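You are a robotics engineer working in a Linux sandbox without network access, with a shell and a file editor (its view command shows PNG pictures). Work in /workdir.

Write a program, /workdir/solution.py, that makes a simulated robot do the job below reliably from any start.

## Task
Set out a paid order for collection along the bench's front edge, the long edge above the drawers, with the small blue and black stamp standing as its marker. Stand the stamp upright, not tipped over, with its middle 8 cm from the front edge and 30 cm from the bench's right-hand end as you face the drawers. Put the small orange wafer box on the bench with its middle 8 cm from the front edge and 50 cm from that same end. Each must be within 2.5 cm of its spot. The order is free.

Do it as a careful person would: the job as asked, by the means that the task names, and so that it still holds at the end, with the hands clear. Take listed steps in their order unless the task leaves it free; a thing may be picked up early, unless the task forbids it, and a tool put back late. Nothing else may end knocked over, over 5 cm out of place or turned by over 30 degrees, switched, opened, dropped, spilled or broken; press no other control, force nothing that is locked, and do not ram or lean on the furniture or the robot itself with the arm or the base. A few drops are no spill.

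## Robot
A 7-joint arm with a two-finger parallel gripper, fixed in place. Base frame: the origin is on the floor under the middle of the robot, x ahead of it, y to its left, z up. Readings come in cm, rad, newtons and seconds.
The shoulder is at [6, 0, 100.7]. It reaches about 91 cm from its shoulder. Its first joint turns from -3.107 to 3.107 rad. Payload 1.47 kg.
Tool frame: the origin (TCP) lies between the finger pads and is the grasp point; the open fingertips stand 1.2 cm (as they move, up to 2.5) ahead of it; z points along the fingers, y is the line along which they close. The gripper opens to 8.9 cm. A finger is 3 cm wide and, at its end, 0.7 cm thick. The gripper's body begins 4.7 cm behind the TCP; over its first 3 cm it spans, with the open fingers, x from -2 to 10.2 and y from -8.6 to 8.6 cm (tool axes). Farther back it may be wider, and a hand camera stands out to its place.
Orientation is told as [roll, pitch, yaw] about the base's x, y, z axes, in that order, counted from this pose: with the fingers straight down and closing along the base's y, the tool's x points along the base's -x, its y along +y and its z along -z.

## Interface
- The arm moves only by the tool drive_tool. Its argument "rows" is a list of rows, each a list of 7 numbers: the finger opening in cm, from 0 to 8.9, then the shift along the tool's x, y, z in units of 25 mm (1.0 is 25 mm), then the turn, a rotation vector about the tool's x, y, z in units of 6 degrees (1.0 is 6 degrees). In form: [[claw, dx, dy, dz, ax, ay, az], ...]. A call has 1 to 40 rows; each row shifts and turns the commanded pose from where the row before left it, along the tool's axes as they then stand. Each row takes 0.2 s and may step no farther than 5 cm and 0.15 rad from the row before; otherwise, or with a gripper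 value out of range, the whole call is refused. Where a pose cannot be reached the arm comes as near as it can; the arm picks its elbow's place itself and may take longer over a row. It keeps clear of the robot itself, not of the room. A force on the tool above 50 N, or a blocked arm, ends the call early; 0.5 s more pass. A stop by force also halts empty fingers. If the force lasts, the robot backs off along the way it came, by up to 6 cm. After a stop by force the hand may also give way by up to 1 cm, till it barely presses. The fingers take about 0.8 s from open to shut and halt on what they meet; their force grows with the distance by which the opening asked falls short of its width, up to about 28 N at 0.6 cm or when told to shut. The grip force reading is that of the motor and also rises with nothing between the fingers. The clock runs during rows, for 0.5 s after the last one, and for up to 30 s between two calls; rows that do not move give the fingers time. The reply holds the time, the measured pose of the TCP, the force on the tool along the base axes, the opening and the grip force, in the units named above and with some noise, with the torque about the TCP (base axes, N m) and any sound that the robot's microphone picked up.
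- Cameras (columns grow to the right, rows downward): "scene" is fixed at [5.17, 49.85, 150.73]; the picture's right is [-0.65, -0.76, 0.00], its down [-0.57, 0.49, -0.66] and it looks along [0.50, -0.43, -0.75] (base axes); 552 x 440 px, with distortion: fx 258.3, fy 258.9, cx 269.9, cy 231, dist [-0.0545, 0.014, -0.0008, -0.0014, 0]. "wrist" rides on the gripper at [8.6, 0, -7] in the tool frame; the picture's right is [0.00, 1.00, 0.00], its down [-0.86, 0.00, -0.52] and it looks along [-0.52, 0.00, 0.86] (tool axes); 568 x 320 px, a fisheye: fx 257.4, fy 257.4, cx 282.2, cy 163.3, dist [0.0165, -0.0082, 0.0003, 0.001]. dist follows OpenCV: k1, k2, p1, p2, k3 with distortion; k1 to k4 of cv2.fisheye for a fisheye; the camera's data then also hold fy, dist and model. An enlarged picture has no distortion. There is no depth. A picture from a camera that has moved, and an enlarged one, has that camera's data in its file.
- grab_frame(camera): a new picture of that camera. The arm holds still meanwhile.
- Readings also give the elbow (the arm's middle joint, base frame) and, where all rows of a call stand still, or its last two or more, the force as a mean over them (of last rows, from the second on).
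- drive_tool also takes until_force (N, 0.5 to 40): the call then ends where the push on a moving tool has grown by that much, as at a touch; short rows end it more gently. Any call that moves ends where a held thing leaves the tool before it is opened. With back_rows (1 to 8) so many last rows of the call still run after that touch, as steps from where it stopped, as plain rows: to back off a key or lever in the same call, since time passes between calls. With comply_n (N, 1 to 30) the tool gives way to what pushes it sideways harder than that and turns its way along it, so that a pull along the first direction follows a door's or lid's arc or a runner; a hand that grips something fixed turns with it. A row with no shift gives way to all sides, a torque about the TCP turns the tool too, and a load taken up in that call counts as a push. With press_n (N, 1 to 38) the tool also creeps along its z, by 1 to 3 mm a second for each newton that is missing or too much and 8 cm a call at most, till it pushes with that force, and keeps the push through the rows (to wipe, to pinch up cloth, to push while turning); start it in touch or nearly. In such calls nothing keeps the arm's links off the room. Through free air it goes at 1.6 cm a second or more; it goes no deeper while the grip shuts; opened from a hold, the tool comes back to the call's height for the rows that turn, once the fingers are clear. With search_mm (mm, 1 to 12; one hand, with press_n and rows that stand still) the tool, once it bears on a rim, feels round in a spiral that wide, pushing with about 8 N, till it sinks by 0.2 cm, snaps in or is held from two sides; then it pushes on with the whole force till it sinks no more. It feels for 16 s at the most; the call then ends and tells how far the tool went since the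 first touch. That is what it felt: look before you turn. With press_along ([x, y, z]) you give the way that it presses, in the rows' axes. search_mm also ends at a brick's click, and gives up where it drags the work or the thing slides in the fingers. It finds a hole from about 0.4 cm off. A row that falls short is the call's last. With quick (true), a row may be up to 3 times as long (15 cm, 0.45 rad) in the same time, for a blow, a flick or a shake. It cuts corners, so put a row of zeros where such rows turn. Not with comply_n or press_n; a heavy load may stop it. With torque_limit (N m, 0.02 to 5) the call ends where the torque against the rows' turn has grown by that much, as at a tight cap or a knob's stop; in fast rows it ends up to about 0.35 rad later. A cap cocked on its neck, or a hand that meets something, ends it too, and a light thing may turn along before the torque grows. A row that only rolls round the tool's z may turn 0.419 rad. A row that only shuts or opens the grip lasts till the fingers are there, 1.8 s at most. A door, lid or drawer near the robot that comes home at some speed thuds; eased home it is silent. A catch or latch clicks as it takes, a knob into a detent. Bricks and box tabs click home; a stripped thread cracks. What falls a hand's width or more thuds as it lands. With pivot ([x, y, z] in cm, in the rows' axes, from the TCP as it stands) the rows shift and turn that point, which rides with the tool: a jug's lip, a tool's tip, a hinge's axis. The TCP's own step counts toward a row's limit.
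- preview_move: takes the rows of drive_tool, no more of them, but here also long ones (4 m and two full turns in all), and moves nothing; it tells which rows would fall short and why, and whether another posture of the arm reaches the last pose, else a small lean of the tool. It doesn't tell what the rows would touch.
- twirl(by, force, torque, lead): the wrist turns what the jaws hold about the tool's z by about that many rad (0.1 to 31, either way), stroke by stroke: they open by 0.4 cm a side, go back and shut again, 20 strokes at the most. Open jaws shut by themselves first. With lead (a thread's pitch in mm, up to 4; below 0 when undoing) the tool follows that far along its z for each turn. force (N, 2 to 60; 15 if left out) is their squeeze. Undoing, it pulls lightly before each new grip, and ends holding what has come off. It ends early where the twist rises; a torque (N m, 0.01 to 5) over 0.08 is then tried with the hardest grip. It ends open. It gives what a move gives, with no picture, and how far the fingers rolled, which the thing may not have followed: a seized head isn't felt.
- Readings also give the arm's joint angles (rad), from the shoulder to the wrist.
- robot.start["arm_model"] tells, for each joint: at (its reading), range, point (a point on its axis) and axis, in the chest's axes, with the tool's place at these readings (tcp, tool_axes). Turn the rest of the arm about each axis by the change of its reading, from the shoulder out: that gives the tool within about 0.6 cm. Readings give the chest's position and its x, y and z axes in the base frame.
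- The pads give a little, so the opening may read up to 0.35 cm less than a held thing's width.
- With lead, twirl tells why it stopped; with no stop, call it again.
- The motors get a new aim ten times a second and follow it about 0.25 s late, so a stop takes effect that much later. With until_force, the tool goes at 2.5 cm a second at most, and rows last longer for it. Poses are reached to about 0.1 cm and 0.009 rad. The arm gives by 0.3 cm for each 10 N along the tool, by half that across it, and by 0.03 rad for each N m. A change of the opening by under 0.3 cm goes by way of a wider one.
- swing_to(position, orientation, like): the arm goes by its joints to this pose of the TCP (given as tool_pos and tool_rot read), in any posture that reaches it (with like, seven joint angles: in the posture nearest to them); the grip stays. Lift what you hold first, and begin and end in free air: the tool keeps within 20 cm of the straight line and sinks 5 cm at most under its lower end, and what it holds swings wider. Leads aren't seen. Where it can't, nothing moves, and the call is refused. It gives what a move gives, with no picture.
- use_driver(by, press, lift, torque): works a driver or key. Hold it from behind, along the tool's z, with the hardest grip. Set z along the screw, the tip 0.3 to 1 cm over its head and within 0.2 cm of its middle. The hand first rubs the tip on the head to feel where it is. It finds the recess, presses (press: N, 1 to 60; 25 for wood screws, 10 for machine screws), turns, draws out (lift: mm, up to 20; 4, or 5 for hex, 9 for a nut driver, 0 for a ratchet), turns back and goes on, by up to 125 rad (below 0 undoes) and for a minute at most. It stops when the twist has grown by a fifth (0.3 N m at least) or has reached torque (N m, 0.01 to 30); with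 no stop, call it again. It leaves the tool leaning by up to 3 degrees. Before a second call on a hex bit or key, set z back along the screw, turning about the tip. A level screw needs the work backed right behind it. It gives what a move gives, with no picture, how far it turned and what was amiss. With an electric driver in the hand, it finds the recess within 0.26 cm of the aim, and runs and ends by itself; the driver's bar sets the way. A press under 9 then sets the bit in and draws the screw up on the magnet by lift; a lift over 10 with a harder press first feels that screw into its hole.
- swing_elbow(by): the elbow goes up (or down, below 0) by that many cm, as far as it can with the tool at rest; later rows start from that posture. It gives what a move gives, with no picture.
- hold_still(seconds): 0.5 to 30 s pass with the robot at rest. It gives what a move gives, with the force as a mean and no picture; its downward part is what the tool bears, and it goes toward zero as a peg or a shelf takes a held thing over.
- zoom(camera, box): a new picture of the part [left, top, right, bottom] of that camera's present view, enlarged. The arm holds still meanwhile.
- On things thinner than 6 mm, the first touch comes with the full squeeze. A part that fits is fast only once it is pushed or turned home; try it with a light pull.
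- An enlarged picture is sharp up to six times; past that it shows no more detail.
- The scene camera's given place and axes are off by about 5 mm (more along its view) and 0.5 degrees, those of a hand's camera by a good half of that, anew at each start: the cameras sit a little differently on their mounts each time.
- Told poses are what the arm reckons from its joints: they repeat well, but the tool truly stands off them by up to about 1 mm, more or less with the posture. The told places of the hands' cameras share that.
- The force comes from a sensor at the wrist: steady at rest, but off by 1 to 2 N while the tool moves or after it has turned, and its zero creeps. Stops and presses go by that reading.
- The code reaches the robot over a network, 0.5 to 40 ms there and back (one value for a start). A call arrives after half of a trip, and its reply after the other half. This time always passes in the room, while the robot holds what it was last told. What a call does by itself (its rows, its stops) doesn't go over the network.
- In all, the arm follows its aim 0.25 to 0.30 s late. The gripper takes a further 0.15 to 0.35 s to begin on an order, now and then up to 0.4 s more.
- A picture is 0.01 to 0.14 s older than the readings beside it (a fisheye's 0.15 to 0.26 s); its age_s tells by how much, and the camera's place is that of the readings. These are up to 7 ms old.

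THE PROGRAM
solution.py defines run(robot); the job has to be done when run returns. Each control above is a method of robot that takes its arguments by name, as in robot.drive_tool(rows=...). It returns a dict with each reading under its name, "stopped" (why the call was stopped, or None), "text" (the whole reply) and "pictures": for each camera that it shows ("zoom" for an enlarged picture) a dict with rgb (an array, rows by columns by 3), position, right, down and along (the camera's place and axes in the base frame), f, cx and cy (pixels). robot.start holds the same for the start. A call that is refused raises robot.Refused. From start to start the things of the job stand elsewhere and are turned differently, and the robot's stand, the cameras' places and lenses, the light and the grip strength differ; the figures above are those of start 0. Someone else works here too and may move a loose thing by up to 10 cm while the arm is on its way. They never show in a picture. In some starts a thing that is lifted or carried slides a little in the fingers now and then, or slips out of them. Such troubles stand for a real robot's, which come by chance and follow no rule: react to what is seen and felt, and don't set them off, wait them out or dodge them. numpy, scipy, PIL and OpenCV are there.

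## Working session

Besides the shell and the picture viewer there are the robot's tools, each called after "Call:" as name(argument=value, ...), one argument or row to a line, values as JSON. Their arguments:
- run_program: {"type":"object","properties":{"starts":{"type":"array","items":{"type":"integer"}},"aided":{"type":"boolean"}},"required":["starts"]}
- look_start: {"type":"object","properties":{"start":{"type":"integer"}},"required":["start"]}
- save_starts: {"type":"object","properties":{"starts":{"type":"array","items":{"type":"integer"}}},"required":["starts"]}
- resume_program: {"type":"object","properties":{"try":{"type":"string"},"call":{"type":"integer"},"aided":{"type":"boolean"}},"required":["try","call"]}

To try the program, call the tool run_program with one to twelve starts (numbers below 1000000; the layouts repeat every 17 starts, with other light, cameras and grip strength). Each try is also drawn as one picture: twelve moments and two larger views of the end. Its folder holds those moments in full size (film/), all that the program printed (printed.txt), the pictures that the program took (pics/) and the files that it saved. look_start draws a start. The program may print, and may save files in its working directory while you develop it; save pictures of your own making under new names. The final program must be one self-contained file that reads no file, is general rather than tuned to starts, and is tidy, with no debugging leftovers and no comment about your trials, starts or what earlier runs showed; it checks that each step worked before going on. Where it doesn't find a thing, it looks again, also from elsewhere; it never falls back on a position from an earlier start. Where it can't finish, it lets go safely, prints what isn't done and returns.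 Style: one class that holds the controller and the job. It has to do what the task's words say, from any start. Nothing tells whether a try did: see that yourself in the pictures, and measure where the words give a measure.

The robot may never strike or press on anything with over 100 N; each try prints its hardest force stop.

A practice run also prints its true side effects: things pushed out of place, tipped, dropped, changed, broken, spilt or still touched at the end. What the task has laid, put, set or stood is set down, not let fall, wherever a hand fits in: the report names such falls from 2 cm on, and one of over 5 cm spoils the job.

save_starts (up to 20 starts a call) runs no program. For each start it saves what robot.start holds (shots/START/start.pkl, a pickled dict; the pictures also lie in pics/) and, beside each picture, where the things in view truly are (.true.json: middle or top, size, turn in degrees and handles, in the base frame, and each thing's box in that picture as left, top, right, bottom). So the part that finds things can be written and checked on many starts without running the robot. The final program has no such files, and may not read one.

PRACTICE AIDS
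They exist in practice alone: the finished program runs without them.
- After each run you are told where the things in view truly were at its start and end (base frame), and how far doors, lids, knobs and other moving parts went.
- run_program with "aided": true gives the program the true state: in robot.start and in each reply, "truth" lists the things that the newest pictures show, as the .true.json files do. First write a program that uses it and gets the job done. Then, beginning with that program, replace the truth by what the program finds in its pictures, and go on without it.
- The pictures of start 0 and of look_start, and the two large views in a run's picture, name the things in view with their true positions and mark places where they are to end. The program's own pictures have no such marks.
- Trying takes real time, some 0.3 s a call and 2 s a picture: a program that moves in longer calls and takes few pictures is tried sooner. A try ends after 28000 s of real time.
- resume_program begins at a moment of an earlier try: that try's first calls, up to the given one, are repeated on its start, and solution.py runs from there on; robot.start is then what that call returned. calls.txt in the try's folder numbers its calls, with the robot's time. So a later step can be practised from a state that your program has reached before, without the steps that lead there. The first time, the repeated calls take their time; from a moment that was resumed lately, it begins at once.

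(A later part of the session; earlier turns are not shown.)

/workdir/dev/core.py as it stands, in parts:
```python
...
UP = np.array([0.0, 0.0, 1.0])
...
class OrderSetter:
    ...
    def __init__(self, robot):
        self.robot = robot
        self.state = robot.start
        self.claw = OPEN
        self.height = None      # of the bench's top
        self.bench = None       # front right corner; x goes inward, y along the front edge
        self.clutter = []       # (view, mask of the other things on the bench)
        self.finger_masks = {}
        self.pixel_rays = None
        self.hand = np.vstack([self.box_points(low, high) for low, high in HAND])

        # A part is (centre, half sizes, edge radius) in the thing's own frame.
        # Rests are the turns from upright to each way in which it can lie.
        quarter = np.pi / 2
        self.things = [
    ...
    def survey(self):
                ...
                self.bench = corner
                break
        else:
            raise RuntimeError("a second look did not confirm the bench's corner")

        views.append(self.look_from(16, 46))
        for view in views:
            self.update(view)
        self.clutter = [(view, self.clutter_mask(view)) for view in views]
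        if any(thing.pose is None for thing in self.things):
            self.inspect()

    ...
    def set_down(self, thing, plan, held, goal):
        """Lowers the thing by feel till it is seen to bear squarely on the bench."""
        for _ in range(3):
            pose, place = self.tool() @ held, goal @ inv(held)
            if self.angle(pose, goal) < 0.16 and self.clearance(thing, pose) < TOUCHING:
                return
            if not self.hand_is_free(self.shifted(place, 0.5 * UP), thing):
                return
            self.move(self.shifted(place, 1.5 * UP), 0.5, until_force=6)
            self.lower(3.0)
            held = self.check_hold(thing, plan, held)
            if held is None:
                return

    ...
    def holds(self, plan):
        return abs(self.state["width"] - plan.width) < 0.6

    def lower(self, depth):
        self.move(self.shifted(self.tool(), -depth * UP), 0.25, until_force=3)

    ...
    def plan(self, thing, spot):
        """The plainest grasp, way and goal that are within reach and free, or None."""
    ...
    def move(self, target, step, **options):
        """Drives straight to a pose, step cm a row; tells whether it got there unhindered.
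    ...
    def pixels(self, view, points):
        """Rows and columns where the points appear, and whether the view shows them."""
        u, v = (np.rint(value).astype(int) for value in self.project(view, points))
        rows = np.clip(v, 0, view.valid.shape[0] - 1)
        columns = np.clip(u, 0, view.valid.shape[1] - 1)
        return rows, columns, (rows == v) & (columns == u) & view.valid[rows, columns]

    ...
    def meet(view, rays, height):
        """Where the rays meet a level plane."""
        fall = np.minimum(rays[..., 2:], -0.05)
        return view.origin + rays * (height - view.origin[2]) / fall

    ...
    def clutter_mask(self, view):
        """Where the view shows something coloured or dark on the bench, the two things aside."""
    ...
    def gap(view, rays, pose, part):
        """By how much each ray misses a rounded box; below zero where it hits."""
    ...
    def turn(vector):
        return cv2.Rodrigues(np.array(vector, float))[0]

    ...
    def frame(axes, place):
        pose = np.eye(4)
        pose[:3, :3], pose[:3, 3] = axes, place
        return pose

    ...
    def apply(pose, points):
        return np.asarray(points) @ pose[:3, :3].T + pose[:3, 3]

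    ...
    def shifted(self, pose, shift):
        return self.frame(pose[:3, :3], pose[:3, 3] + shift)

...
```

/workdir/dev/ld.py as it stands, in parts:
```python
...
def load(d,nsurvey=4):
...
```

```bash
cd /workdir && sed -n 420,1000p dev/core.py
```

```text
    def reachable(self, pose):
        return (-pose[2, 2] > np.cos(STEEPEST) and self.overreach(pose) <= 0
                and abs(self.roll(pose)) < ROLL_LIMIT)

    def hand_is_free(self, pose, thing):
        points = self.apply(pose, self.hand)
        return points[:, 2].min() > self.height + 0.3 and self.avoids_others(points, thing)

    def avoids_others(self, points, thing, margin=1.5):
        for other in self.things:
            if other is not thing and other.pose is not None:
                outside = np.maximum(np.abs(self.apply(inv(other.pose), points)) - other.half, 0)
                if norm(outside, axis=1).min() < margin:
                    return False
        return True

    def crowding(self, points):
        """A cost for the points that lie on clutter in every survey view that shows them."""
        shown = np.zeros(len(points))
        covered = np.zeros(len(points))
        for view, mask in self.clutter:
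            rows, columns, valid = self.pixels(view, points)
            shown += valid
            covered += valid & mask[rows, columns]
        count = np.count_nonzero((shown >= 2) & (covered == shown))
        return 0.5 * np.sqrt(count)

    def overreach(self, pose):
        """By how much the wrist would lie beyond the stretched arm."""
        span = pose[:3, 3] - self.shoulder
        along = span @ pose[:3, 2]
        aside = norm(span - along * pose[:3, 2])
        return np.hypot(along - self.wrist_behind, aside - self.wrist_aside) - self.reach

    def roll(self, pose):
        """The last joint's angle at a pose, with the elbow up."""
        outward = self.outward(pose)
        return np.arctan2(-outward @ pose[:3, 1], outward @ pose[:3, 0])

    def outward(self, pose):
        span = (pose[:3, 3] - self.shoulder) * [1, 1, 0]
        return span / norm(span)

    def hover(self, pose, distance=HOVER):
        """A pose that far above, drawn back along the fingers and kept within reach."""
        above = self.backed(pose, distance)
        above[2, 3] = pose[2, 3] + distance
        return self.shifted(above, -1.1 * max(self.overreach(above), 0) * self.outward(above))

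    # ------------------------------------------------------------------- motion

    def tool(self):
        axes = Rotation.from_euler("xyz", self.state["tool_rot"]).as_matrix() @ FINGERS_DOWN
        return self.frame(axes, self.state["tool_pos"])

    def move(self, target, step, **options):
        """Drives straight to a pose, step cm a row; tells whether it got there unhindered.

        A tool that starts in touch stands off its commanded pose; a second go makes up for that.
        """
        for _ in range(2):
            rows = self.rows(target, step)
            for first in range(0, len(rows), 40):
                self.state = self.robot.drive_tool(rows=rows[first:first + 40], **options)
                if self.state["stopped"]:
                    return False
            if self.arrived(target) or norm((self.tool() - target)[:3, 3]) > 2:
                break
        return self.arrived(target)

    def rows(self, target, step):
        poses = self.between(self.tool(), target, self.state["joint angles"][6], step=step)
        rows = []
        for before, after in zip(poses, poses[1:]):
            change = inv(before) @ after
            spin = Rotation.from_matrix(change[:3, :3]).as_rotvec(degrees=True)
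            rows.append([self.claw, *(change[:3, 3] / 2.5).tolist(), *(spin / 6).tolist()])
        return rows + [[self.claw, 0, 0, 0, 0, 0, 0]]

    def travel(self, target):
        """A move through free air; where the posture is what stops it, the arm changes that."""
        if self.move(target, 3.5):
            return
        if self.state["stopped"]:
            raise RuntimeError(f"the arm was stopped ({self.state['stopped']})")
        tool = self.tool()
        clear = self.hover(tool, max(self.shoulder[2] + 8 - tool[2, 3], 0))
        self.move(clear, 3.5)
        self.swing(self.hover(target, max(self.shoulder[2] + 8 - target[2, 3], 0)))
        if not self.move(target, 3.5):
            raise RuntimeError("the arm did not get to where it was sent")

    def swing(self, target):
        """Goes by the joints to a pose high over the bench, ending with the elbow up."""
        outward = self.outward(target)
        like = [np.arctan2(outward[1], outward[0]), 0, 0, 1.9, 0, 0.9, self.roll(target)]
        angles = Rotation.from_matrix(target[:3, :3] @ FINGERS_DOWN).as_euler("xyz")
        self.state = self.robot.swing_to(position=target[:3, 3].tolist(),
                                         orientation=angles.tolist(),
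                                         like=[float(angle) for angle in like])
        if not self.arrived(target):
            raise RuntimeError("the arm did not get to where it was swung")

    def arrived(self, target):
        tool = self.tool()
        return norm((tool - target)[:3, 3]) < 0.6 and self.angle(tool, target) < 0.05

    def grip(self, opening):
        self.claw = opening
        self.state = self.robot.drive_tool(rows=[[opening, 0, 0, 0, 0, 0, 0]] * 2)

    def between(self, start, end, roll, step=None, count=None):
        """Even steps from start to end, rolling the way round that the last joint allows."""
        tip = self.tipping(start[:3, 2], end[:3, 2])
        rest = (self.turn(tip) @ start[:3, :3]).T @ end[:3, :3]
        twist = np.arctan2(rest[1, 0], rest[0, 0])
        twist += 2 * np.pi * round((self.roll(end) - roll - twist) / (2 * np.pi))
        span = (end - start)[:3, 3]
        if count is None:
            count = 1 + int(max(norm(span) / step, np.hypot(twist, norm(tip)) / 0.13))
        return [self.frame(self.turn(s * tip) @ start[:3, :3] @ self.turn(s * twist * UP),
                           start[:3, 3] + s * span) for s in np.linspace(0, 1, count + 1)]

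    def looking(self, heading, lean):
        """Tool axes with the camera on the far side and the fingers leaning that way."""
        return self.turn((heading + np.pi) * UP) @ FINGERS_DOWN @ self.turn([0, lean, 0])

    def look_from(self, inward, along):
        """A view straight down on that place of the bench."""
        heading = np.arctan2(self.bench[1, 0], self.bench[0, 0])
        place = self.apply(self.bench, [inward - 4, along, 30])
        self.travel(self.hover(self.frame(self.looking(heading, 0.58), place), 0))
        return self.look()

    # ----------------------------------------------------------------- pictures

    def look(self):
        return self.digest(self.robot.grab_frame(camera="wrist")["pictures"]["wrist"])

    def digest(self, picture):
        """A picture's geometry, and its colours as log ratios against the pale surfaces."""
        axes = np.column_stack([picture["right"], picture["down"], picture["along"]])
        view = SimpleNamespace(origin=np.array(picture["position"]), axes=axes, lens=picture)
        own_rays = self.camera_rays(picture)
        view.rays = own_rays @ axes.T.astype(np.float32)
        view.in_lens = own_rays[..., 2] > own_rays[round(picture["cy"]), 8, 2]
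        view.in_lens[-16:] = False      # the gripper's body can reach into the lowest rows
        view.valid = view.in_lens & ~self.finger_mask(view)

        smooth = cv2.GaussianBlur(np.float32(picture["rgb"]), (0, 0), 0.8)
        red, green, blue = cv2.split(np.log(smooth + 8))
        view.glare = smooth.min(axis=2) > 235
        usable = view.valid & ~view.glare
        pale = usable & (green >= np.median(green[usable]))
        view.red, view.blue, view.light = (
            layer - np.median(layer[pale]) for layer in (red - green, blue - green, green))
        view.red[view.glare] = view.blue[view.glare] = 0
        view.colours = {
            "orange": np.minimum(view.red / 0.28, -view.blue / 0.12),
            "blue": np.minimum(view.blue, view.blue - view.red) / 0.2,
        }
        return view

    def camera_rays(self, picture):
        if self.pixel_rays is None:
            rows, columns = picture["rgb"].shape[:2]
            grid = np.dstack(np.meshgrid(np.arange(columns), np.arange(rows))).astype(float)
            matrix = np.array([[picture["f"], 0, picture["cx"]],
                               [0, picture["fy"], picture["cy"]], [0, 0, 1]])
            flat = cv2.fisheye.undistortPoints(
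                grid.reshape(-1, 1, 2), matrix, np.array(picture["dist"], float))
            rays = np.dstack([flat.reshape(rows, columns, 2), np.ones((rows, columns))])
            self.pixel_rays = np.float32(rays / norm(rays, axis=2, keepdims=True))
        return self.pixel_rays

    def finger_mask(self, view):
        width = round(self.state["width"], 1)
        if width not in self.finger_masks:
            tip = np.interp(width, [3.0, 6.0, OPEN], [2.5, FINGERTIP, 1.2])
            parts = []
            for side in (1, -1):
                parts.append(((0, side * (width / 2 + 0.6), tip - 3), (1.9, 1.0, 3.4), 0))
                parts.append(((0, side * (width / 2 + 2.2), tip - 6.5), (2.2, 2.6, 2.6), 0))
            self.finger_masks[width] = np.any(
                [self.gap(view, view.rays, self.tool(), part) < 0 for part in parts], axis=0)
        return self.finger_masks[width]

    def project(self, view, points):
        x, y, z = np.moveaxis((points - view.origin) @ view.axes, -1, 0)
        radius = np.hypot(x, y) + 1e-9
        angle = np.minimum(np.arctan2(radius, z), 1.5)
        scale = angle * np.polyval([*view.lens["dist"][::-1], 1], angle ** 2) / radius
        return (np.float32(view.lens["cx"] + view.lens["f"] * scale * x),
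                np.float32(view.lens["cy"] + view.lens["fy"] * scale * y))

    def pixels(self, view, points):
        """Rows and columns where the points appear, and whether the view shows them."""
        u, v = (np.rint(value).astype(int) for value in self.project(view, points))
        rows = np.clip(v, 0, view.valid.shape[0] - 1)
        columns = np.clip(u, 0, view.valid.shape[1] - 1)
        return rows, columns, (rows == v) & (columns == u) & view.valid[rows, columns]

    def sample(self, view, layer, points):
        """A layer's values at a grid of points; NaN where the view does not show them."""
        layer = np.float32(np.where(view.valid, layer, np.nan))
        return cv2.remap(layer, *self.project(view, points), cv2.INTER_LINEAR, borderValue=np.nan)

    @staticmethod
    def meet(view, rays, height):
        """Where the rays meet a level plane."""
        fall = np.minimum(rays[..., 2:], -0.05)
        return view.origin + rays * (height - view.origin[2]) / fall

    # ---------------------------------------------------------------- the bench

    def find_bench(self, views):
        """Measures the top's height, by its colours and then its fine pattern, and the corner."""
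        lowest_camera = min(view.origin[2] for view in views)
        warmth = [np.clip(view.red - view.blue, -0.4, 0.4) for view in views]
        self.bench = None
        self.height = self.match_height(views, warmth, 3, lowest_camera - np.arange(20, 70, 1.0))
        self.bench = self.find_corner(views)
        if self.bench is not None:
            pattern = [view.light for view in views]
            self.height = self.match_height(views, pattern, 1, self.height + np.arange(-6, 3, 0.15))
            self.bench = self.find_corner(views)
        return self.bench is not None

    def match_height(self, views, layers, blur, heights):
        """The height of the plane on which the detail of neighbouring views agrees best."""
        details = [np.tanh(20 * (cv2.GaussianBlur(layer, (0, 0), blur)
                                 - cv2.GaussianBlur(layer, (0, 0), 3 * blur))) for layer in layers]
        scores = np.zeros(len(heights))
        for (first, second), (own, other) in zip(zip(views, views[1:]), zip(details, details[1:])):
            own = np.where(first.valid, own, 0)[::3, ::3]
            for index, height in enumerate(heights):
                points = self.meet(first, first.rays[::3, ::3], height)
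                agreement = own * self.sample(second, other, points)
                if self.bench is not None:
                    agreement *= self.apply(inv(self.bench), points)[..., :2].min(axis=2) > -3
                scores[index] += np.nansum(agreement)
        return heights[np.argmax(scores)]

    def find_corner(self, views):
        """The pose of the corner where the wooden trims of the front and the right end meet."""
        cell = 0.25
        x, y = np.meshgrid(np.arange(15, 110, cell), np.arange(-75, 75, cell))
        grid = np.dstack([x + self.shoulder[0], y + self.shoulder[1], np.full_like(x, self.height)])
        votes = np.zeros_like(x)
        for view in views:
            warmth = view.red - view.blue
            wood = (warmth > 0.2) & (warmth < 0.9) & (view.red > 0.03) & (view.red < 0.3)
            votes += np.nan_to_num(self.sample(view, wood, grid) - 0.5)
        points = grid[votes > 0]
        if len(points) < 500:
            return None

        best = (0, None)
        for heading in np.radians(np.arange(-40, 40, 0.25)):
            axes = self.turn(heading * UP)
            (front, front_mass), (end, end_mass) = (
                self.densest_band(values, cell) for values in (points @ axes).T[:2])
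            if front_mass + end_mass > best[0]:
                best = (front_mass + end_mass, self.frame(axes, axes @ [front, end, self.height]))
        rough = best[1]
        inward, along, _ = self.apply(inv(rough), points).T
        front = self.outer_border(inward, along, np.arange(4, 70), cell)
        end = self.outer_border(along, inward, np.arange(4, 26), cell)
        beyond = self.outer_border(inward, along, np.arange(-16, -4), cell)
        if len(front) < 20 or len(end) < 6 or len(beyond) > 3:
            return None
        dx, dy, x0, y0 = cv2.fitLine(np.float32(front), cv2.DIST_L1, 0, 0.001, 0.001).ravel()
        slope = dy / dx
        corner = [y0 - slope * x0, np.median(end[:, 1] + slope * end[:, 0]), 0]
        return rough @ self.frame(self.turn(-np.arctan(slope) * UP), corner)

    @staticmethod
    def densest_band(values, cell):
        counts = np.bincount(((values - values.min()) / cell).astype(int), minlength=13)
        mass = np.convolve(counts, np.hanning(13), "same")
        return values.min() + cell * np.argmax(mass), mass.max()

    @staticmethod
    def outer_border(across, along, stations, cell):
        """(station, outer border) wherever a whole, narrow band runs along across = 0."""
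        found = []
        for station in stations:
            cut = across[(np.abs(along - station) < 0.5) & (np.abs(across) < 3)]
            breadth = len(cut) * cell ** 2
            if 1.2 < breadth < 4.5 and np.ptp(cut) < breadth + 0.5:
                found.append((station, cut.mean() - breadth / 2))
        return np.array(found)

    def clutter_mask(self, view):
        """Where the view shows something coloured or dark on the bench, the two things aside."""
        below = self.apply(inv(self.bench), self.meet(view, view.rays, self.height))
        mask = (np.hypot(view.red, view.blue) > 0.2) | (view.light < -1.0)
        mask &= view.valid & (below[..., :2].min(axis=2) > 3.5)
        for thing in self.things:
            if thing.pose is not None:
                mask &= self.gap(view, view.rays, thing.pose, ((0, 0, 0), thing.half, 0)) > 1.2
        mask = cv2.morphologyEx(np.uint8(mask), cv2.MORPH_OPEN, np.ones((5, 5), np.uint8))
        return cv2.dilate(mask, cv2.getStructuringElement(cv2.MORPH_ELLIPSE, (13, 13))) > 0

    # --------------------------------------------------------------- the things

    def update(self, view):
        """Takes over the pose of each thing that the view shows well; gives their names."""
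        seen = []
        for thing in self.things:
            pose = self.locate(thing, view)
            if pose is not None:
                thing.pose = pose
                seen.append(thing.name)
        return seen

    def locate(self, thing, view):
        """The resting pose that best explains a patch of the thing's colour, or None."""
        for patch in self.patches(thing, view, view.valid):
            below = self.meet(view, patch.middle, self.height + thing.half[2])
            inward, along, _ = self.apply(inv(self.bench), below)
            area = patch.area * (norm(below - view.origin) / view.lens["f"]) ** 2
            faces = 4 * thing.half * np.roll(thing.half, 1)
            if (min(inward, along) < -3 or patch.whole < 0.7
                    or not 0.4 * faces.min() < area < 1.5 * faces.sum()):
                continue
            pose = self.best_fit(thing, view, patch, self.resting_guesses(thing, view, patch),
                                 np.diag([20, 20, 0.05, 0, 0, 5])[[0, 1, 2, 5]])
            if pose is not None and self.shown(thing, view, pose) > 0.8:
                return self.shifted(pose, -self.clearance(thing, pose) * UP)
        return None

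    def resting_guesses(self, thing, view, patch):
        """Yields (doubt, pose) for the ways in which the thing may rest under the patch."""
        for index, rest in enumerate(thing.rests):
            two_ended = index > 0 and thing.foot is not None
            for yaw in np.radians(np.arange(0, 360 if two_ended else 180, 45)):
                axes = self.turn(yaw * UP) @ self.turn(rest)
                offset = axes @ thing.painted[0]
                level = self.height + np.abs(axes[2]) @ thing.half + offset[2]
                place = self.meet(view, patch.middle, level) - offset
                yield 0.05 if index else 0.0, self.frame(axes, place)

    def track(self, thing, view, guess, held):
        """The pose of the thing between the fingers, found from a guess, or None.

        A held thing may have slid along the pads and turned about the closing line.
        """
        # A tall thing stands in front of the pads; a flat one is mirrored in them.
        region = view.in_lens if thing.half[2] > GRIP_DEPTH else view.valid
        axes = self.tool()[:3, :3]
        spread = [2, 0.3, 2, 0.02, 0.005, 0.01] if held else [2, 2, 2, 0.005, 0.005, 0.005]
        freedom = np.diag(spread) @ np.kron(np.eye(2), axes.T)
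        turns = np.radians(np.arange(-48, 49, 4)) if held else [0.0]
        guesses = [(0.15 * abs(turn), self.frame(self.turn(turn * axes[:, 1]) @ guess[:3, :3],
                                                 guess[:3, 3])) for turn in turns]
        for patch in self.patches(thing, view, region):
            return self.best_fit(thing, view, patch, guesses, freedom)
        return None

    def best_fit(self, thing, view, patch, guesses, freedom):
        """Fits each guess to the patch's outline; gives the one most like the picture, or None."""
        best = (0.7, None)
        for doubt, guess in guesses:
            pose, fitting = self.fit(thing, view, patch, guess, freedom)
            score = self.likeness(thing, view, patch, pose) + 0.25 * fitting - doubt
            if fitting > 0.5 and score > best[0]:
                best = (score, pose)
        return best[1]

    def patches(self, thing, view, region):
        """Yields the largest patches of the thing's colour in that region of the view.

        An outline is firm where the colour ends sharply on its convex side.
        Elsewhere a glare or the print may have cut into it.
        """
        square = np.ones((5, 5), np.uint8)
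        colour = np.float32(view.colours[thing.colour])
        mask = (colour > 1) & region
        if not mask.any():
            return
        mask &= view.valid | (colour > 0.6 * np.median(colour[mask]))    # no sheen on the pads
        in_hue = np.abs(np.arctan2(view.blue, view.red) - thing.hue) < 0.2
        sharp = cv2.morphologyEx(colour, cv2.MORPH_GRADIENT, square) > 0.55
        inner = cv2.erode(np.uint8(region), np.ones((7, 7), np.uint8), borderValue=0) > 0
        tint = np.maximum(np.hypot(view.red, view.blue) - 0.12, 0)
        black = np.clip(-4 * (view.light + 0.5) - 30 * tint, -1, 1) * view.valid
        _, pieces = cv2.connectedComponents(np.uint8(mask))
        closed = cv2.morphologyEx(np.uint8(mask), cv2.MORPH_CLOSE, square)
        contours, _ = cv2.findContours(closed, cv2.RETR_EXTERNAL, cv2.CHAIN_APPROX_NONE)
        for contour in sorted(contours, key=cv2.contourArea, reverse=True)[:5]:
            hull = cv2.fillConvexPoly(np.zeros(mask.shape, np.uint8), cv2.convexHull(contour), 1)
            own = hull > 0
            if np.count_nonzero(mask & own) < 80 or in_hue[mask & own].mean() < 0.5:
                continue
            firm = sharp & (cv2.distanceTransform(hull, cv2.DIST_L2, 3) < 3.5)
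            points = contour[inner[contour[:, 0, 1], contour[:, 0, 0]], 0]
            u, v = points[::1 + len(points) // 160].T
            if firm[v, u].sum() < 12:
                continue
            paint = pieces == np.argmax(np.bincount(pieces[mask & own]))
            left, top, wide, high = cv2.boundingRect(contour)
            pad = max(wide, high)
            window = np.s_[max(top - pad, 0):top + high + pad:1 + pad // 70,
                           max(left - pad, 0):left + wide + pad:1 + pad // 70]
            yield SimpleNamespace(
                area=own.sum(), middle=view.rays[own].mean(axis=0),
                whole=len(points) / len(contour), outline=np.float64(view.rays[v, u]),
                firm=firm[v, u], rays=view.rays[window],
                for_paint=np.select([paint, own | ~region | (colour > 0.35)], [1, 0], -1)[window],
                for_label=np.select([paint, own], [-1, 1], 0)[window],
                for_foot=np.where(paint, -1, black)[window])

    def fit(self, thing, view, patch, guess, freedom):
        """Moves the guess along the rows of freedom (shift, turn) till the outlines agree.

        Points that lie far off count ever less. Gives the pose and the share of the
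        firm points that lie on the model's outline.
        """
        def posed(amounts):
            change = amounts @ freedom
            return self.frame(self.turn(change[3:]) @ guess[:3, :3], guess[:3, 3] + change[:3])

        def errors(amounts):
            pose = posed(amounts)
            scale = view.lens["f"] / norm(self.apply(pose, thing.painted[0]) - view.origin)
            error = scale * self.gap(view, patch.outline, pose, thing.painted) + CONTOUR_INSET
            return np.where(patch.firm, error, np.maximum(error, 0))

        def residuals(amounts, pixels):
            error = errors(amounts) / pixels
            return np.concatenate([np.sign(error) * np.sqrt(np.log1p(error ** 2)), amounts])

        amounts = np.zeros(len(freedom))
        for pixels in (20.0, 4.0, 1.5):
            amounts = least_squares(residuals, amounts, args=(pixels,), method="lm",
                                    ftol=1e-3, max_nfev=120).x
        return posed(amounts), np.mean(np.abs(errors(amounts)[patch.firm]) < 3)

    def likeness(self, thing, view, patch, pose):
        """The pixels that speak for the model's parts less those against, per painted pixel."""
        def covers(part):
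            return self.gap(view, patch.rays, pose, part) < 0

        eye_height = self.apply(inv(pose), view.origin)[2]
        painted = covers(thing.painted)
        votes = patch.for_paint * painted
        if thing.foot:
            from_above = eye_height > thing.foot[0][2] + thing.foot[1][2]
            votes = np.where(covers(thing.foot) & ~(painted & from_above), patch.for_foot, votes)
        if thing.label and eye_height > thing.label[0][2]:
            votes = np.where(covers(thing.label), patch.for_label, votes)
        return votes.sum() / max(np.count_nonzero(patch.for_paint > 0), 1)

    def shown(self, thing, view, pose):
        return self.pixels(view, self.apply(pose, self.body(thing)))[2].mean()

    # ----------------------------------------------------------------- geometry

    @staticmethod
    def gap(view, rays, pose, part):
        """By how much each ray misses a rounded box; below zero where it hits."""
        centre, half, radius = part
        origin = (view.origin - pose[:3, 3]) @ pose[:3, :3] - centre
        ray = np.moveaxis(rays @ pose[:3, :3], -1, 0)
        half = np.subtract(half, radius)
        gaps = [(np.abs(origin[i] * ray[j] - origin[j] * ray[i])
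                 - half[i] * np.abs(ray[j]) - half[j] * np.abs(ray[i]))
                / np.sqrt(ray[i] ** 2 + ray[j] ** 2 + 1e-12) for i, j in ((0, 1), (1, 2), (2, 0))]
        return np.max(gaps, axis=0) - radius

    @staticmethod
    def turn(vector):
        return cv2.Rodrigues(np.array(vector, float))[0]

    @staticmethod
    def tipping(start, end):
        """The shortest turn from one direction to another, as a rotation vector."""
        axis = np.cross(start, end)
        return axis / max(norm(axis), 1e-9) * np.arctan2(norm(axis), start @ end)

    @staticmethod
    def frame(axes, place):
        pose = np.eye(4)
        pose[:3, :3], pose[:3, 3] = axes, place
        return pose

    @staticmethod
    def apply(pose, points):
        return np.asarray(points) @ pose[:3, :3].T + pose[:3, 3]

    @staticmethod
    def angle(first, second):
        return np.arccos(np.clip((np.sum(first[:3, :3] * second[:3, :3]) - 1) / 2, -1, 1))

    @staticmethod
    def box_points(low, high):
        """Points about 2 cm apart that fill a box."""
        ticks = [np.linspace(a, b, 2 + int((b - a) / 2.2)) for a, b in zip(low, high)]
        return np.array(list(product(*ticks)))

    def levelled(self, pose):
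        """The pose turned by the least that brings one of its axes upright."""
        axis = pose[:3, np.argmax(np.abs(pose[2, :3]))]
        tip = self.tipping(axis * np.sign(axis[2]), UP)
        return self.frame(self.turn(tip) @ pose[:3, :3], pose[:3, 3])

    def body(self, thing):
        return self.box_points(-thing.half, thing.half)

    def corners(self, thing, pose):
        return self.apply(pose, np.array(list(product((-1, 1), repeat=3))) * thing.half)

    def shifted(self, pose, shift):
        return self.frame(pose[:3, :3], pose[:3, 3] + shift)

    def backed(self, pose, distance):
        return self.shifted(pose, -distance * pose[:3, 2])


def run(robot):
    OrderSetter(robot).run()
```

```bash
cd /workdir && cat dev/wrap.py dev/ed.py dev/lg.py dev/m.py dev/ld.py dev/clut.py; ls runs | head -60
```

```text
import pickle as _pk, time as _t
class Dev(OrderSetter):
    def __init__(s, robot):
        s.log=[]; s.txt=open('dev.txt','w'); outer=s
        class R:
            start=robot.start; Refused=robot.Refused
            def __getattr__(self,n):
                def f(**k):
                    r=getattr(robot,n)(**k)
                    if n!='grab_frame': outer.say('  ',n,' | '.join(l for l in r['text'].split('\n') if not l.startswith(('chest','joints allow','ft_','mean'))))
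                    else: outer.log.append(dict(pic=r['pictures']['wrist'],truth=r.get('truth'),st={k:v for k,v in outer.state.items() if k!='pictures'},poses=[]))
                    return r
                return f
        np.set_printoptions(precision=2,suppress=True,linewidth=200)
        super().__init__(R())
    def say(s,*a): print(*a,file=s.txt,flush=True)
    def d(s,p): return None if p is None else f'{p[:3,3]} yaw {np.degrees(np.arctan2(p[1,0],p[0,0])):.0f} z {p[:3,2]}'
    def tr(s,t): return [(x['centre'],x['yaw'],x['tilt']) for x in s.log[-1]['truth'] or [] if t.name in x['name']] or ''
    def locate(s,t,v):
        p=super().locate(t,v); s.say('LOC',len(s.log)-1,t.name,s.d(p),s.tr(t)); s.log[-1]['poses'].append((t.name,p)); return p
    def track(s,t,v,g,held):
        p=super().track(t,v,g,held); s.say('TRK',len(s.log)-1,t.name,s.d(p),s.tr(t)); s.log[-1]['poses'].append((t.name,p)); s.log[-1]['track']=(g,held); return p
    def plan(s,t,spot,*a,**k):
        t0=_t.process_time(); p=super().plan(t,spot,*a,**k)
        s.say('PLAN',t.name,spot,p and f'cost {p.cost:.2f} w {p.width} grasp {s.d(p.grasp)} last {s.d(p.way[-1])} n {len(p.way)}',f'{_t.process_time()-t0:.1f}s'); return p
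    def survey(s):
        super().survey(); s.say('BENCH',s.d(s.bench)); print('bench',s.bench[:3,3],np.degrees(s.bench[1,0]).round(2))
        s.mischief()
    def mischief(s): pass
#EXTRA
def run(robot):
    j=Dev(robot)
    try: j.run()
    finally: _pk.dump(dict(log=j.log,bench=j.bench),open('log2.pkl','wb'))
def ed(*pairs,f='dev/core.py'):
    s=open(f).read()
    for a,b in pairs:
        assert s.count(a)==1,(s.count(a),a)
        s=s.replace(a,b)
    open(f,'w').write(s)
import sys,re
L=open(sys.argv[1]+'/dev.txt').read().split('\n'); a=int(sys.argv[2]) if len(sys.argv)>2 else 0; b=int(sys.argv[3]) if len(sys.argv)>3 else 9999
for i,l in enumerate(L):
    if not a<=i<b or l.endswith('None ') and l.startswith('LOC') and 'n' not in sys.argv[4:]: continue
    l=re.sub(r'\| (elbow|finger_force'+('' if 'j' in sys.argv[4:] else '|joint angles')+r'): [^|]*','',l)
    l=re.sub(r'drive_tool |clock: |tool_pos: |tool_rot: |wafer ','',l).replace('force: ','F').replace('width: ','w').replace(', ',' ').replace(' | ',' ')
    print(i,re.sub(' +',' ',l)[:260])
import sys,glob,cv2,numpy as np
d=sys.argv[1]; fs=sorted(glob.glob(d+'/pics/*_wrist.png')+glob.glob(d+'/pics/*_zoom.png'))
a=int(sys.argv[2]) if len(sys.argv)>2 else 0; b=int(sys.argv[3]) if len(sys.argv)>3 else a+12
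ims=[]
for f in fs[a:b]:
    im=cv2.imread(f); s=min(568/im.shape[1],320/im.shape[0]); im=cv2.resize(im,None,fx=s,fy=s)
    c=np.zeros((320,568,3),np.uint8); c[:im.shape[0],:im.shape[1]]=im; cv2.putText(c,f.split('/')[-1][:3],(5,20),0,0.7,(0,0,255),2); ims.append(c)
while len(ims)%3: ims.append(ims[0]*0)
cv2.imwrite('dev/m.png',np.vstack([np.hstack(ims[i:i+3]) for i in range(0,len(ims),3)])); print(len(fs))
import sys,pickle,glob,time,numpy as np,cv2
sys.path.insert(0,'dev'); from core import *
np.set_printoptions(precision=2,suppress=True,linewidth=200)
def load(d,nsurvey=4):
    D=pickle.load(open(d+'/log2.pkl','rb')); L=D['log']
    j=OrderSetter(SimpleNamespace(start=pickle.load(open('shots/0/start.pkl','rb'))))
    j.bench=D['bench']; j.height=j.bench[2,3]; V=[]
    for e in L[:nsurvey]:
        j.state=e['st']; V.append(j.digest(e['pic'])); j.update(V[-1])
    j.clutter=[(v,j.clutter_mask(v)) for v in V]
    return j,L
import sys; sys.path.insert(0,'dev'); from ld import *
ims=[]
for d in sys.argv[1:]:
    j,L=load(d); row=[]
    for v,m in j.clutter:
        im=v.lens['rgb'][:,:,::-1].copy(); im[m]=im[m]//2+np.uint8([127,0,127]); im[~v.valid]//=3; row.append(cv2.resize(im,None,fx=.75,fy=.75))
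    ims.append(np.hstack(row))
cv2.imwrite('dev/m.png',np.vstack(ims))
002_start0
003_start1
003_start10
003_start12
003_start13
003_start16
003_start2
003_start3
003_start4
003_start5
003_start6
003_start7
003_start8
004_start1
004_start10
004_start16
004_start3
005_start102
005_start103
005_start104
005_start105
005_start106
005_start107
005_start108
005_start109
006_start102
006_start104
006_start105
006_start108
```

```bash
cd /workdir && sed -i 's/def load(d,nsurvey=4)/def load(d,nsurvey=5)/' dev/ld.py && sed -i 's/fx=.75,fy=.75/fx=.65,fy=.65/' dev/clut.py && python dev/clut.py runs/006_start104 runs/006_start105 runs/006_start108 runs/006_start102
```

```text
(no output)
```

View /workdir/dev/m.png

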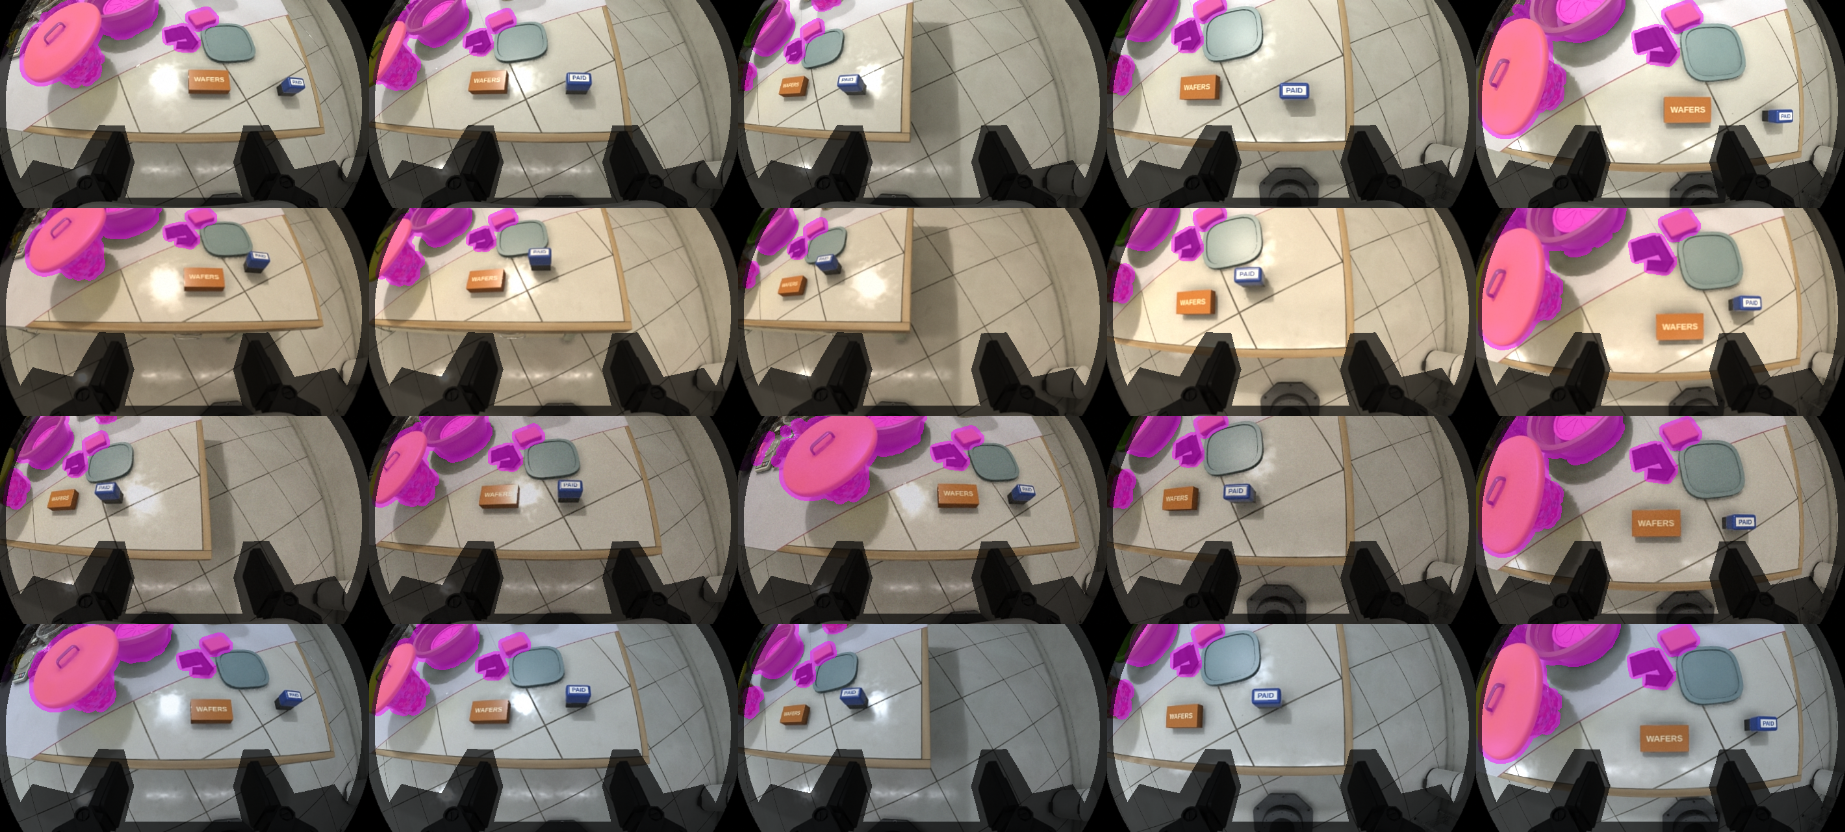

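```bash
cd /workdir && cat > dev/lidcol.py <<'E'
import sys; sys.path.insert(0,'dev'); from ld import *
for d in sys.argv[1:]:
    j,L=load(d,5 if '006' in d else 4)
    out=[]
    for v,m in j.clutter:
        b=j.apply(inv(j.bench), j.meet(v,v.rays,j.height))
        lid=(np.hypot(b[...,0]-31.3,b[...,1]-32.5)<5)&v.valid
        bench=(b[...,0]>4)&(b[...,0]<22)&(b[...,1]>4)&(b[...,1]<66)&v.valid
        for t in j.things: bench&=j.gap(v,v.rays,t.pose,((0,0,0),t.half,0))>1.2
        if lid.sum()<10: continue
        out.append(f'lid r{np.median(v.red[lid]):.2f} b{np.median(v.blue[lid]):.2f} | bench r {np.percentile(v.red[bench],1):.2f}')
    print(d[-8:],' ; '.join(out))
E
python dev/lidcol.py runs/006_* runs/005_*
```

```text
start102 lid r-0.17 b0.06 | bench r -0.01 ; lid r-0.14 b0.06 | bench r -0.01 ; lid r-0.15 b0.07 | bench r -0.01 ; lid r-0.11 b0.06 | bench r -0.01 ; lid r-0.16 b0.07 | bench r -0.01
start104 lid r-0.15 b0.05 | bench r -0.01 ; lid r-0.11 b0.05 | bench r -0.01 ; lid r-0.13 b0.06 | bench r -0.01 ; lid r-0.09 b0.05 | bench r -0.01 ; lid r-0.15 b0.06 | bench r -0.01
start105 lid r-0.15 b0.06 | bench r -0.06 ; lid r-0.11 b0.05 | bench r -0.06 ; lid r-0.12 b0.06 | bench r -0.06 ; lid r-0.08 b0.05 | bench r -0.04 ; lid r-0.14 b0.06 | bench r -0.06
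start108 lid r-0.11 b0.05 | bench r -0.04 ; lid r-0.12 b0.05 | bench r -0.04 ; lid r-0.15 b0.06 | bench r -0.05 ; lid r-0.09 b0.05 | bench r -0.01 ; lid r-0.14 b0.06 | bench r -0.02
start102 lid r-0.17 b0.07 | bench r -0.01 ; lid r-0.14 b0.06 | bench r -0.01 ; lid r-0.15 b0.07 | bench r -0.01 ; lid r-0.11 b0.06 | bench r -0.01
start103 lid r-0.14 b0.05 | bench r -0.02 ; lid r-0.12 b0.05 | bench r -0.01 ; lid r-0.12 b0.05 | bench r -0.02 ; lid r-0.08 b0.05 | bench r -0.01
start104 lid r-0.15 b0.05 | bench r -0.01 ; lid r-0.11 b0.05 | bench r -0.01 ; lid r-0.13 b0.06 | bench r -0.01 ; lid r-0.09 b0.05 | bench r -0.01
start105 lid r-0.15 b0.06 | bench r -0.06 ; lid r-0.11 b0.05 | bench r -0.06 ; lid r-0.12 b0.06 | bench r -0.06 ; lid r-0.08 b0.05 | bench r -0.04
start106 lid r-0.13 b0.06 | bench r -0.04 ; lid r-0.12 b0.06 | bench r -0.03 ; lid r-0.15 b0.06 | bench r -0.05 ; lid r-0.10 b0.06 | bench r -0.01
start107 lid r-0.13 b0.06 | bench r -0.02 ; lid r-0.13 b0.05 | bench r -0.03 ; lid r-0.16 b0.05 | bench r -0.03 ; lid r-0.10 b0.05 | bench r -0.01
start108 lid r-0.11 b0.05 | bench r -0.04 ; lid r-0.12 b0.05 | bench r -0.04 ; lid r-0.15 b0.05 | bench r -0.05 ; lid r-0.09 b0.05 | bench r -0.01
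start109 lid r-0.13 b0.06 | bench r -0.01 ; lid r-0.15 b0.06 | bench r -0.01 ; lid r-0.17 b0.06 | bench r -0.01 ; lid r-0.09 b0.06 | bench r -0.01
```

```bash
cd /workdir && cp dev/core.py dev/core_v2.py && cat > /tmp/e.py <<'E'
import sys; sys.path.insert(0,'dev'); from ed import ed
ed(('''        """A cost for the points that lie on clutter in every survey view that shows them."""
        shown = np.zeros(len(points))
        covered = np.zeros(len(points))
        for view, mask in self.clutter:
            rows, columns, valid = self.pixels(view, points)
            shown += valid
            covered += valid & mask[rows, columns]
        count = np.count_nonzero((shown >= 2) & (covered == shown))
        return 0.5 * np.sqrt(count)
''','''        """A cost for the points that the survey shows against clutter and never in the clear."""
        marks = []
        for view, marked in self.clutter:
            rows, columns, valid = self.pixels(view, points)
            marks.append(marked[rows, columns] * valid)
        count = np.count_nonzero((np.sum(marks, axis=0) >= 2) & (np.min(marks, axis=0) >= 0))
        return 0.5 * np.sqrt(count)
'''),
('''    def clutter_mask(self, view):
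        """Where the view shows something coloured or dark on the bench, the two things aside."""
        below = self.apply(inv(self.bench), self.meet(view, view.rays, self.height))
        mask = (np.hypot(view.red, view.blue) > 0.2) | (view.light < -1.0)
        mask &= view.valid & (below[..., :2].min(axis=2) > 3.5)
        for thing in self.things:
            if thing.pose is not None:
                mask &= self.gap(view, view.rays, thing.pose, ((0, 0, 0), thing.half, 0)) > 1.2
        mask = cv2.morphologyEx(np.uint8(mask), cv2.MORPH_OPEN, np.ones((5, 5), np.uint8))
        return cv2.dilate(mask, cv2.getStructuringElement(cv2.MORPH_ELLIPSE, (13, 13))) > 0
''','''    def mark_clutter(self, view):
        """1 where something tinted or dark is on the bench, 0 behind the two things, else -1."""
        shown = view.valid.copy()
        for thing in self.things:
            if thing.pose is not None:
                shown &= self.gap(view, view.rays, thing.pose, ((0, 0, 0), thing.half, 0)) > 0.8
        below = self.apply(inv(self.bench), self.meet(view, view.rays, self.height))
        tinted = (np.hypot(view.red, view.blue) > 0.2) | (view.blue - view.red > 0.09)
        mask = (tinted | (view.light < -1.0)) & shown & (below[..., :2].min(axis=2) > 3.5)
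        mask = cv2.morphologyEx(np.uint8(mask), cv2.MORPH_OPEN, np.ones((5, 5), np.uint8))
        mask = cv2.dilate(mask, cv2.getStructuringElement(cv2.MORPH_ELLIPSE, (13, 13))) > 0
        return np.select([mask, shown], [1, -1], 0)
'''),
('self.clutter_mask(view)','self.mark_clutter(view)'),
('# (view, mask of the other things on the bench)','# (view, marks of the other things on the bench)'),
('''            self.move(self.shifted(place, 1.5 * UP), 0.5, until_force=6)
            self.lower(3.0)
''','''            self.move(self.shifted(place, 1.5 * UP), 0.5, until_force=6)
            if self.holds(plan):
                self.lower(3.0)
'''))
E
python /tmp/e.py && sed -i 's/j.clutter_mask/j.mark_clutter/' dev/ld.py && sed -i 's/for v,m in j.clutter:/for v,m in j.clutter:\n        m=m>0/' dev/clut.py && python dev/clut.py runs/006_start104 runs/006_start105 runs/006_start108 runs/006_start102
cat > dev/pl2.py <<'E'
import sys; sys.path.insert(0,'dev'); from ld import *
d=sys.argv[1]; which=int(sys.argv[2]); j,L=load(d); t=j.things[which]; o=j.things[1-which]
print('bench',j.bench[:3,3])
o.pose=None
for inward in (4,10,14,17,19,21,24):
    row=[]
    for along in (6,14,22,28,34,40,46,54,62,68):
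        t.pose=j.bench@j.frame(j.turn(np.pi/2*UP),[inward,along,t.half[2]])
        p=j.plan(t,t.spot)
        if p is None: row.append('   none      '); continue
        g=p.grasp; lean=np.degrees(np.arcsin(g[:3,2]@t.pose[:3,0])); cant=np.degrees(np.arcsin(g[:3,2]@t.pose[:3,1])); sh=(g-t.pose)[:3,3]@t.pose[:3,0]
        row.append(f'{p.cost:3.1f}|{p.width:.0f} {lean:3.0f},{cant:3.0f},{sh:2.0f}')
    print(f'{inward:2d}','  '.join(row))
E
python dev/pl2.py runs/006_start104 0; python dev/pl2.py runs/006_start104 1
```

```text
bench [ 54.57 -16.56  79.52]
 4 0.8|6  15,  0, 0  0.8|6  15,  0, 0  0.8|6  15,  0, 0  0.9|6  10,  0, 0  0.8|6  10,  0, 0  0.8|6  10,  0, 0  0.8|6  10,  0, 0  0.8|6  10,  0, 0  1.2|6  30, -0, 0  1.1|6  25,  0, 0
10 0.8|6  15,  0, 0  0.8|6  15,  0, 0  0.8|6  15,  0, 0  0.9|6  10,  0, 0  0.8|6  10,  0, 0  1.0|6  25,  0, 0  1.3|6  35,  0, 0  1.5|6  50,  0, 0  1.3|6  40,  0, 0  1.4|6  45, -0, 0
14 0.8|6  15,  0, 0  0.8|6  15,  0, 0  0.8|6  15,  0, 0  0.9|6  20,  0, 0  2.3|6  10,  0, 0  1.8|6  15,  0, 0  1.3|6  35,  0, 0  1.5|6  50,  0, 0  1.3|6  40,  0, 0  3.2|6  40,  0,-2
17 0.8|6  15,  0, 0  0.8|6  15,  0, 0  0.8|6  15,  0, 0  1.4|6  15,  0,-2  4.2|6  40,  0,-2  3.7|6 -20, -7, 0  3.1|6  30, -6, 0  2.6|6  25,  0, 0  1.5|6  50,  0, 0  5.3|6  55, -4,-2
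19 0.8|6  15,  0, 0  0.8|6  15,  0, 0  0.8|6  15,  0, 0  2.8|6  10,  0,-2  5.2|6  40,  0,-2  5.0|6 -25,-13, 0  3.7|6 -15,-14, 0  3.1|6  20, -7, 0  2.2|6  55, -4, 0  6.4|6  55, -8,-2
21 1.0|6   0,  0, 0  0.8|6  15,  0, 0  1.5|6  10,  0,-2  3.5|6  15,  0,-2  5.7|6  40,  0,-2  6.4|6  -5,-15, 3  4.9|6  -0,-15, 3  3.7|6  15,-14, 0  3.7|6  50,-10, 0     none      
24 1.5|6  10, -7, 0  1.7|6  15, -7, 0  2.9|6 -15, -7,-2  6.3|6  15, -7,-2  8.7|6  40, -6,-2  9.2|6  20, -7, 0  7.3|6  20,-14, 0  5.8|6  40,-11, 0     none           none      
bench [ 54.57 -16.56  79.52]
 4 0.3|3   0,  0, 0  0.4|3   0,  0, 0  0.4|3   0,  0, 0  0.4|3   0,  0, 0  0.4|3   0,  0, 0  0.7|6  -0,-10, 0  0.7|6   0, 10, 0  0.4|3   0,  0, 0  0.5|6   0,  0, 0  0.8|3  20,  0, 0
10 0.3|3   0,  0, 0  0.4|3   0,  0, 0  0.4|3   0,  0, 0  0.4|3   0,  0, 0  0.7|3  15,  0, 0  0.9|3  25,  0, 0  0.9|6   0,-25, 0  0.9|6   0,-25, 0  1.0|6  -0,-30, 0  1.4|3  55,  0, 0
14 0.4|3   0,  0, 0  0.4|3   0,  0, 0  0.4|3   0,  0, 0  0.6|3  15,  0, 0  1.1|6  -0,-30, 0  1.0|6   0,-25, 0  1.0|6   0,-25, 0  0.9|6   0,-25, 0  1.7|3  45, -0, 0  2.9|6  -0,-45, 0
17 0.4|3   0,  0, 0  0.4|3   0,  0, 0  0.4|3   0,  0, 0  1.2|6   0,-40, 0  1.4|6   0,-50, 0  1.2|6   0,-40, 0  1.0|6  -0,-30, 0  1.3|6  -0,-45, 0  1.2|3  45, -0, 0  4.8|6   0,-55, 0
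19 0.4|3   0,  0, 0  0.4|3   0,  0, 0  0.4|3   0,  0, 0  1.3|6  -0,-45, 0  2.2|6   0,-55, 0  1.4|6   0,-50, 0  1.1|6  -0,-35, 0  1.4|6   0,-50, 0  1.9|3  45, -5, 0  5.9|6   0,-55, 0
21 0.6|3  -5,  0, 0  0.4|3   0,  0, 0  0.4|3   0,  0, 0  2.5|6   0,-55, 0  3.5|6   0,-55, 0  2.6|6   0,-50, 0  1.3|6  -0,-45, 0  1.5|6   0,-55, 0  3.6|3  55, -8, 0  7.5|6   8,-55, 0
24 0.7|6  -0,-10, 0  0.6|6  -0, -5, 0  1.3|3   0, -7, 0  4.9|3  30, -6, 0  7.0|6   0,-50, 0  4.6|6   0,-55, 0  2.9|6   0,-55, 0  1.3|6  -0,-45, 0  4.5|6   0,-55, 0     none      
```

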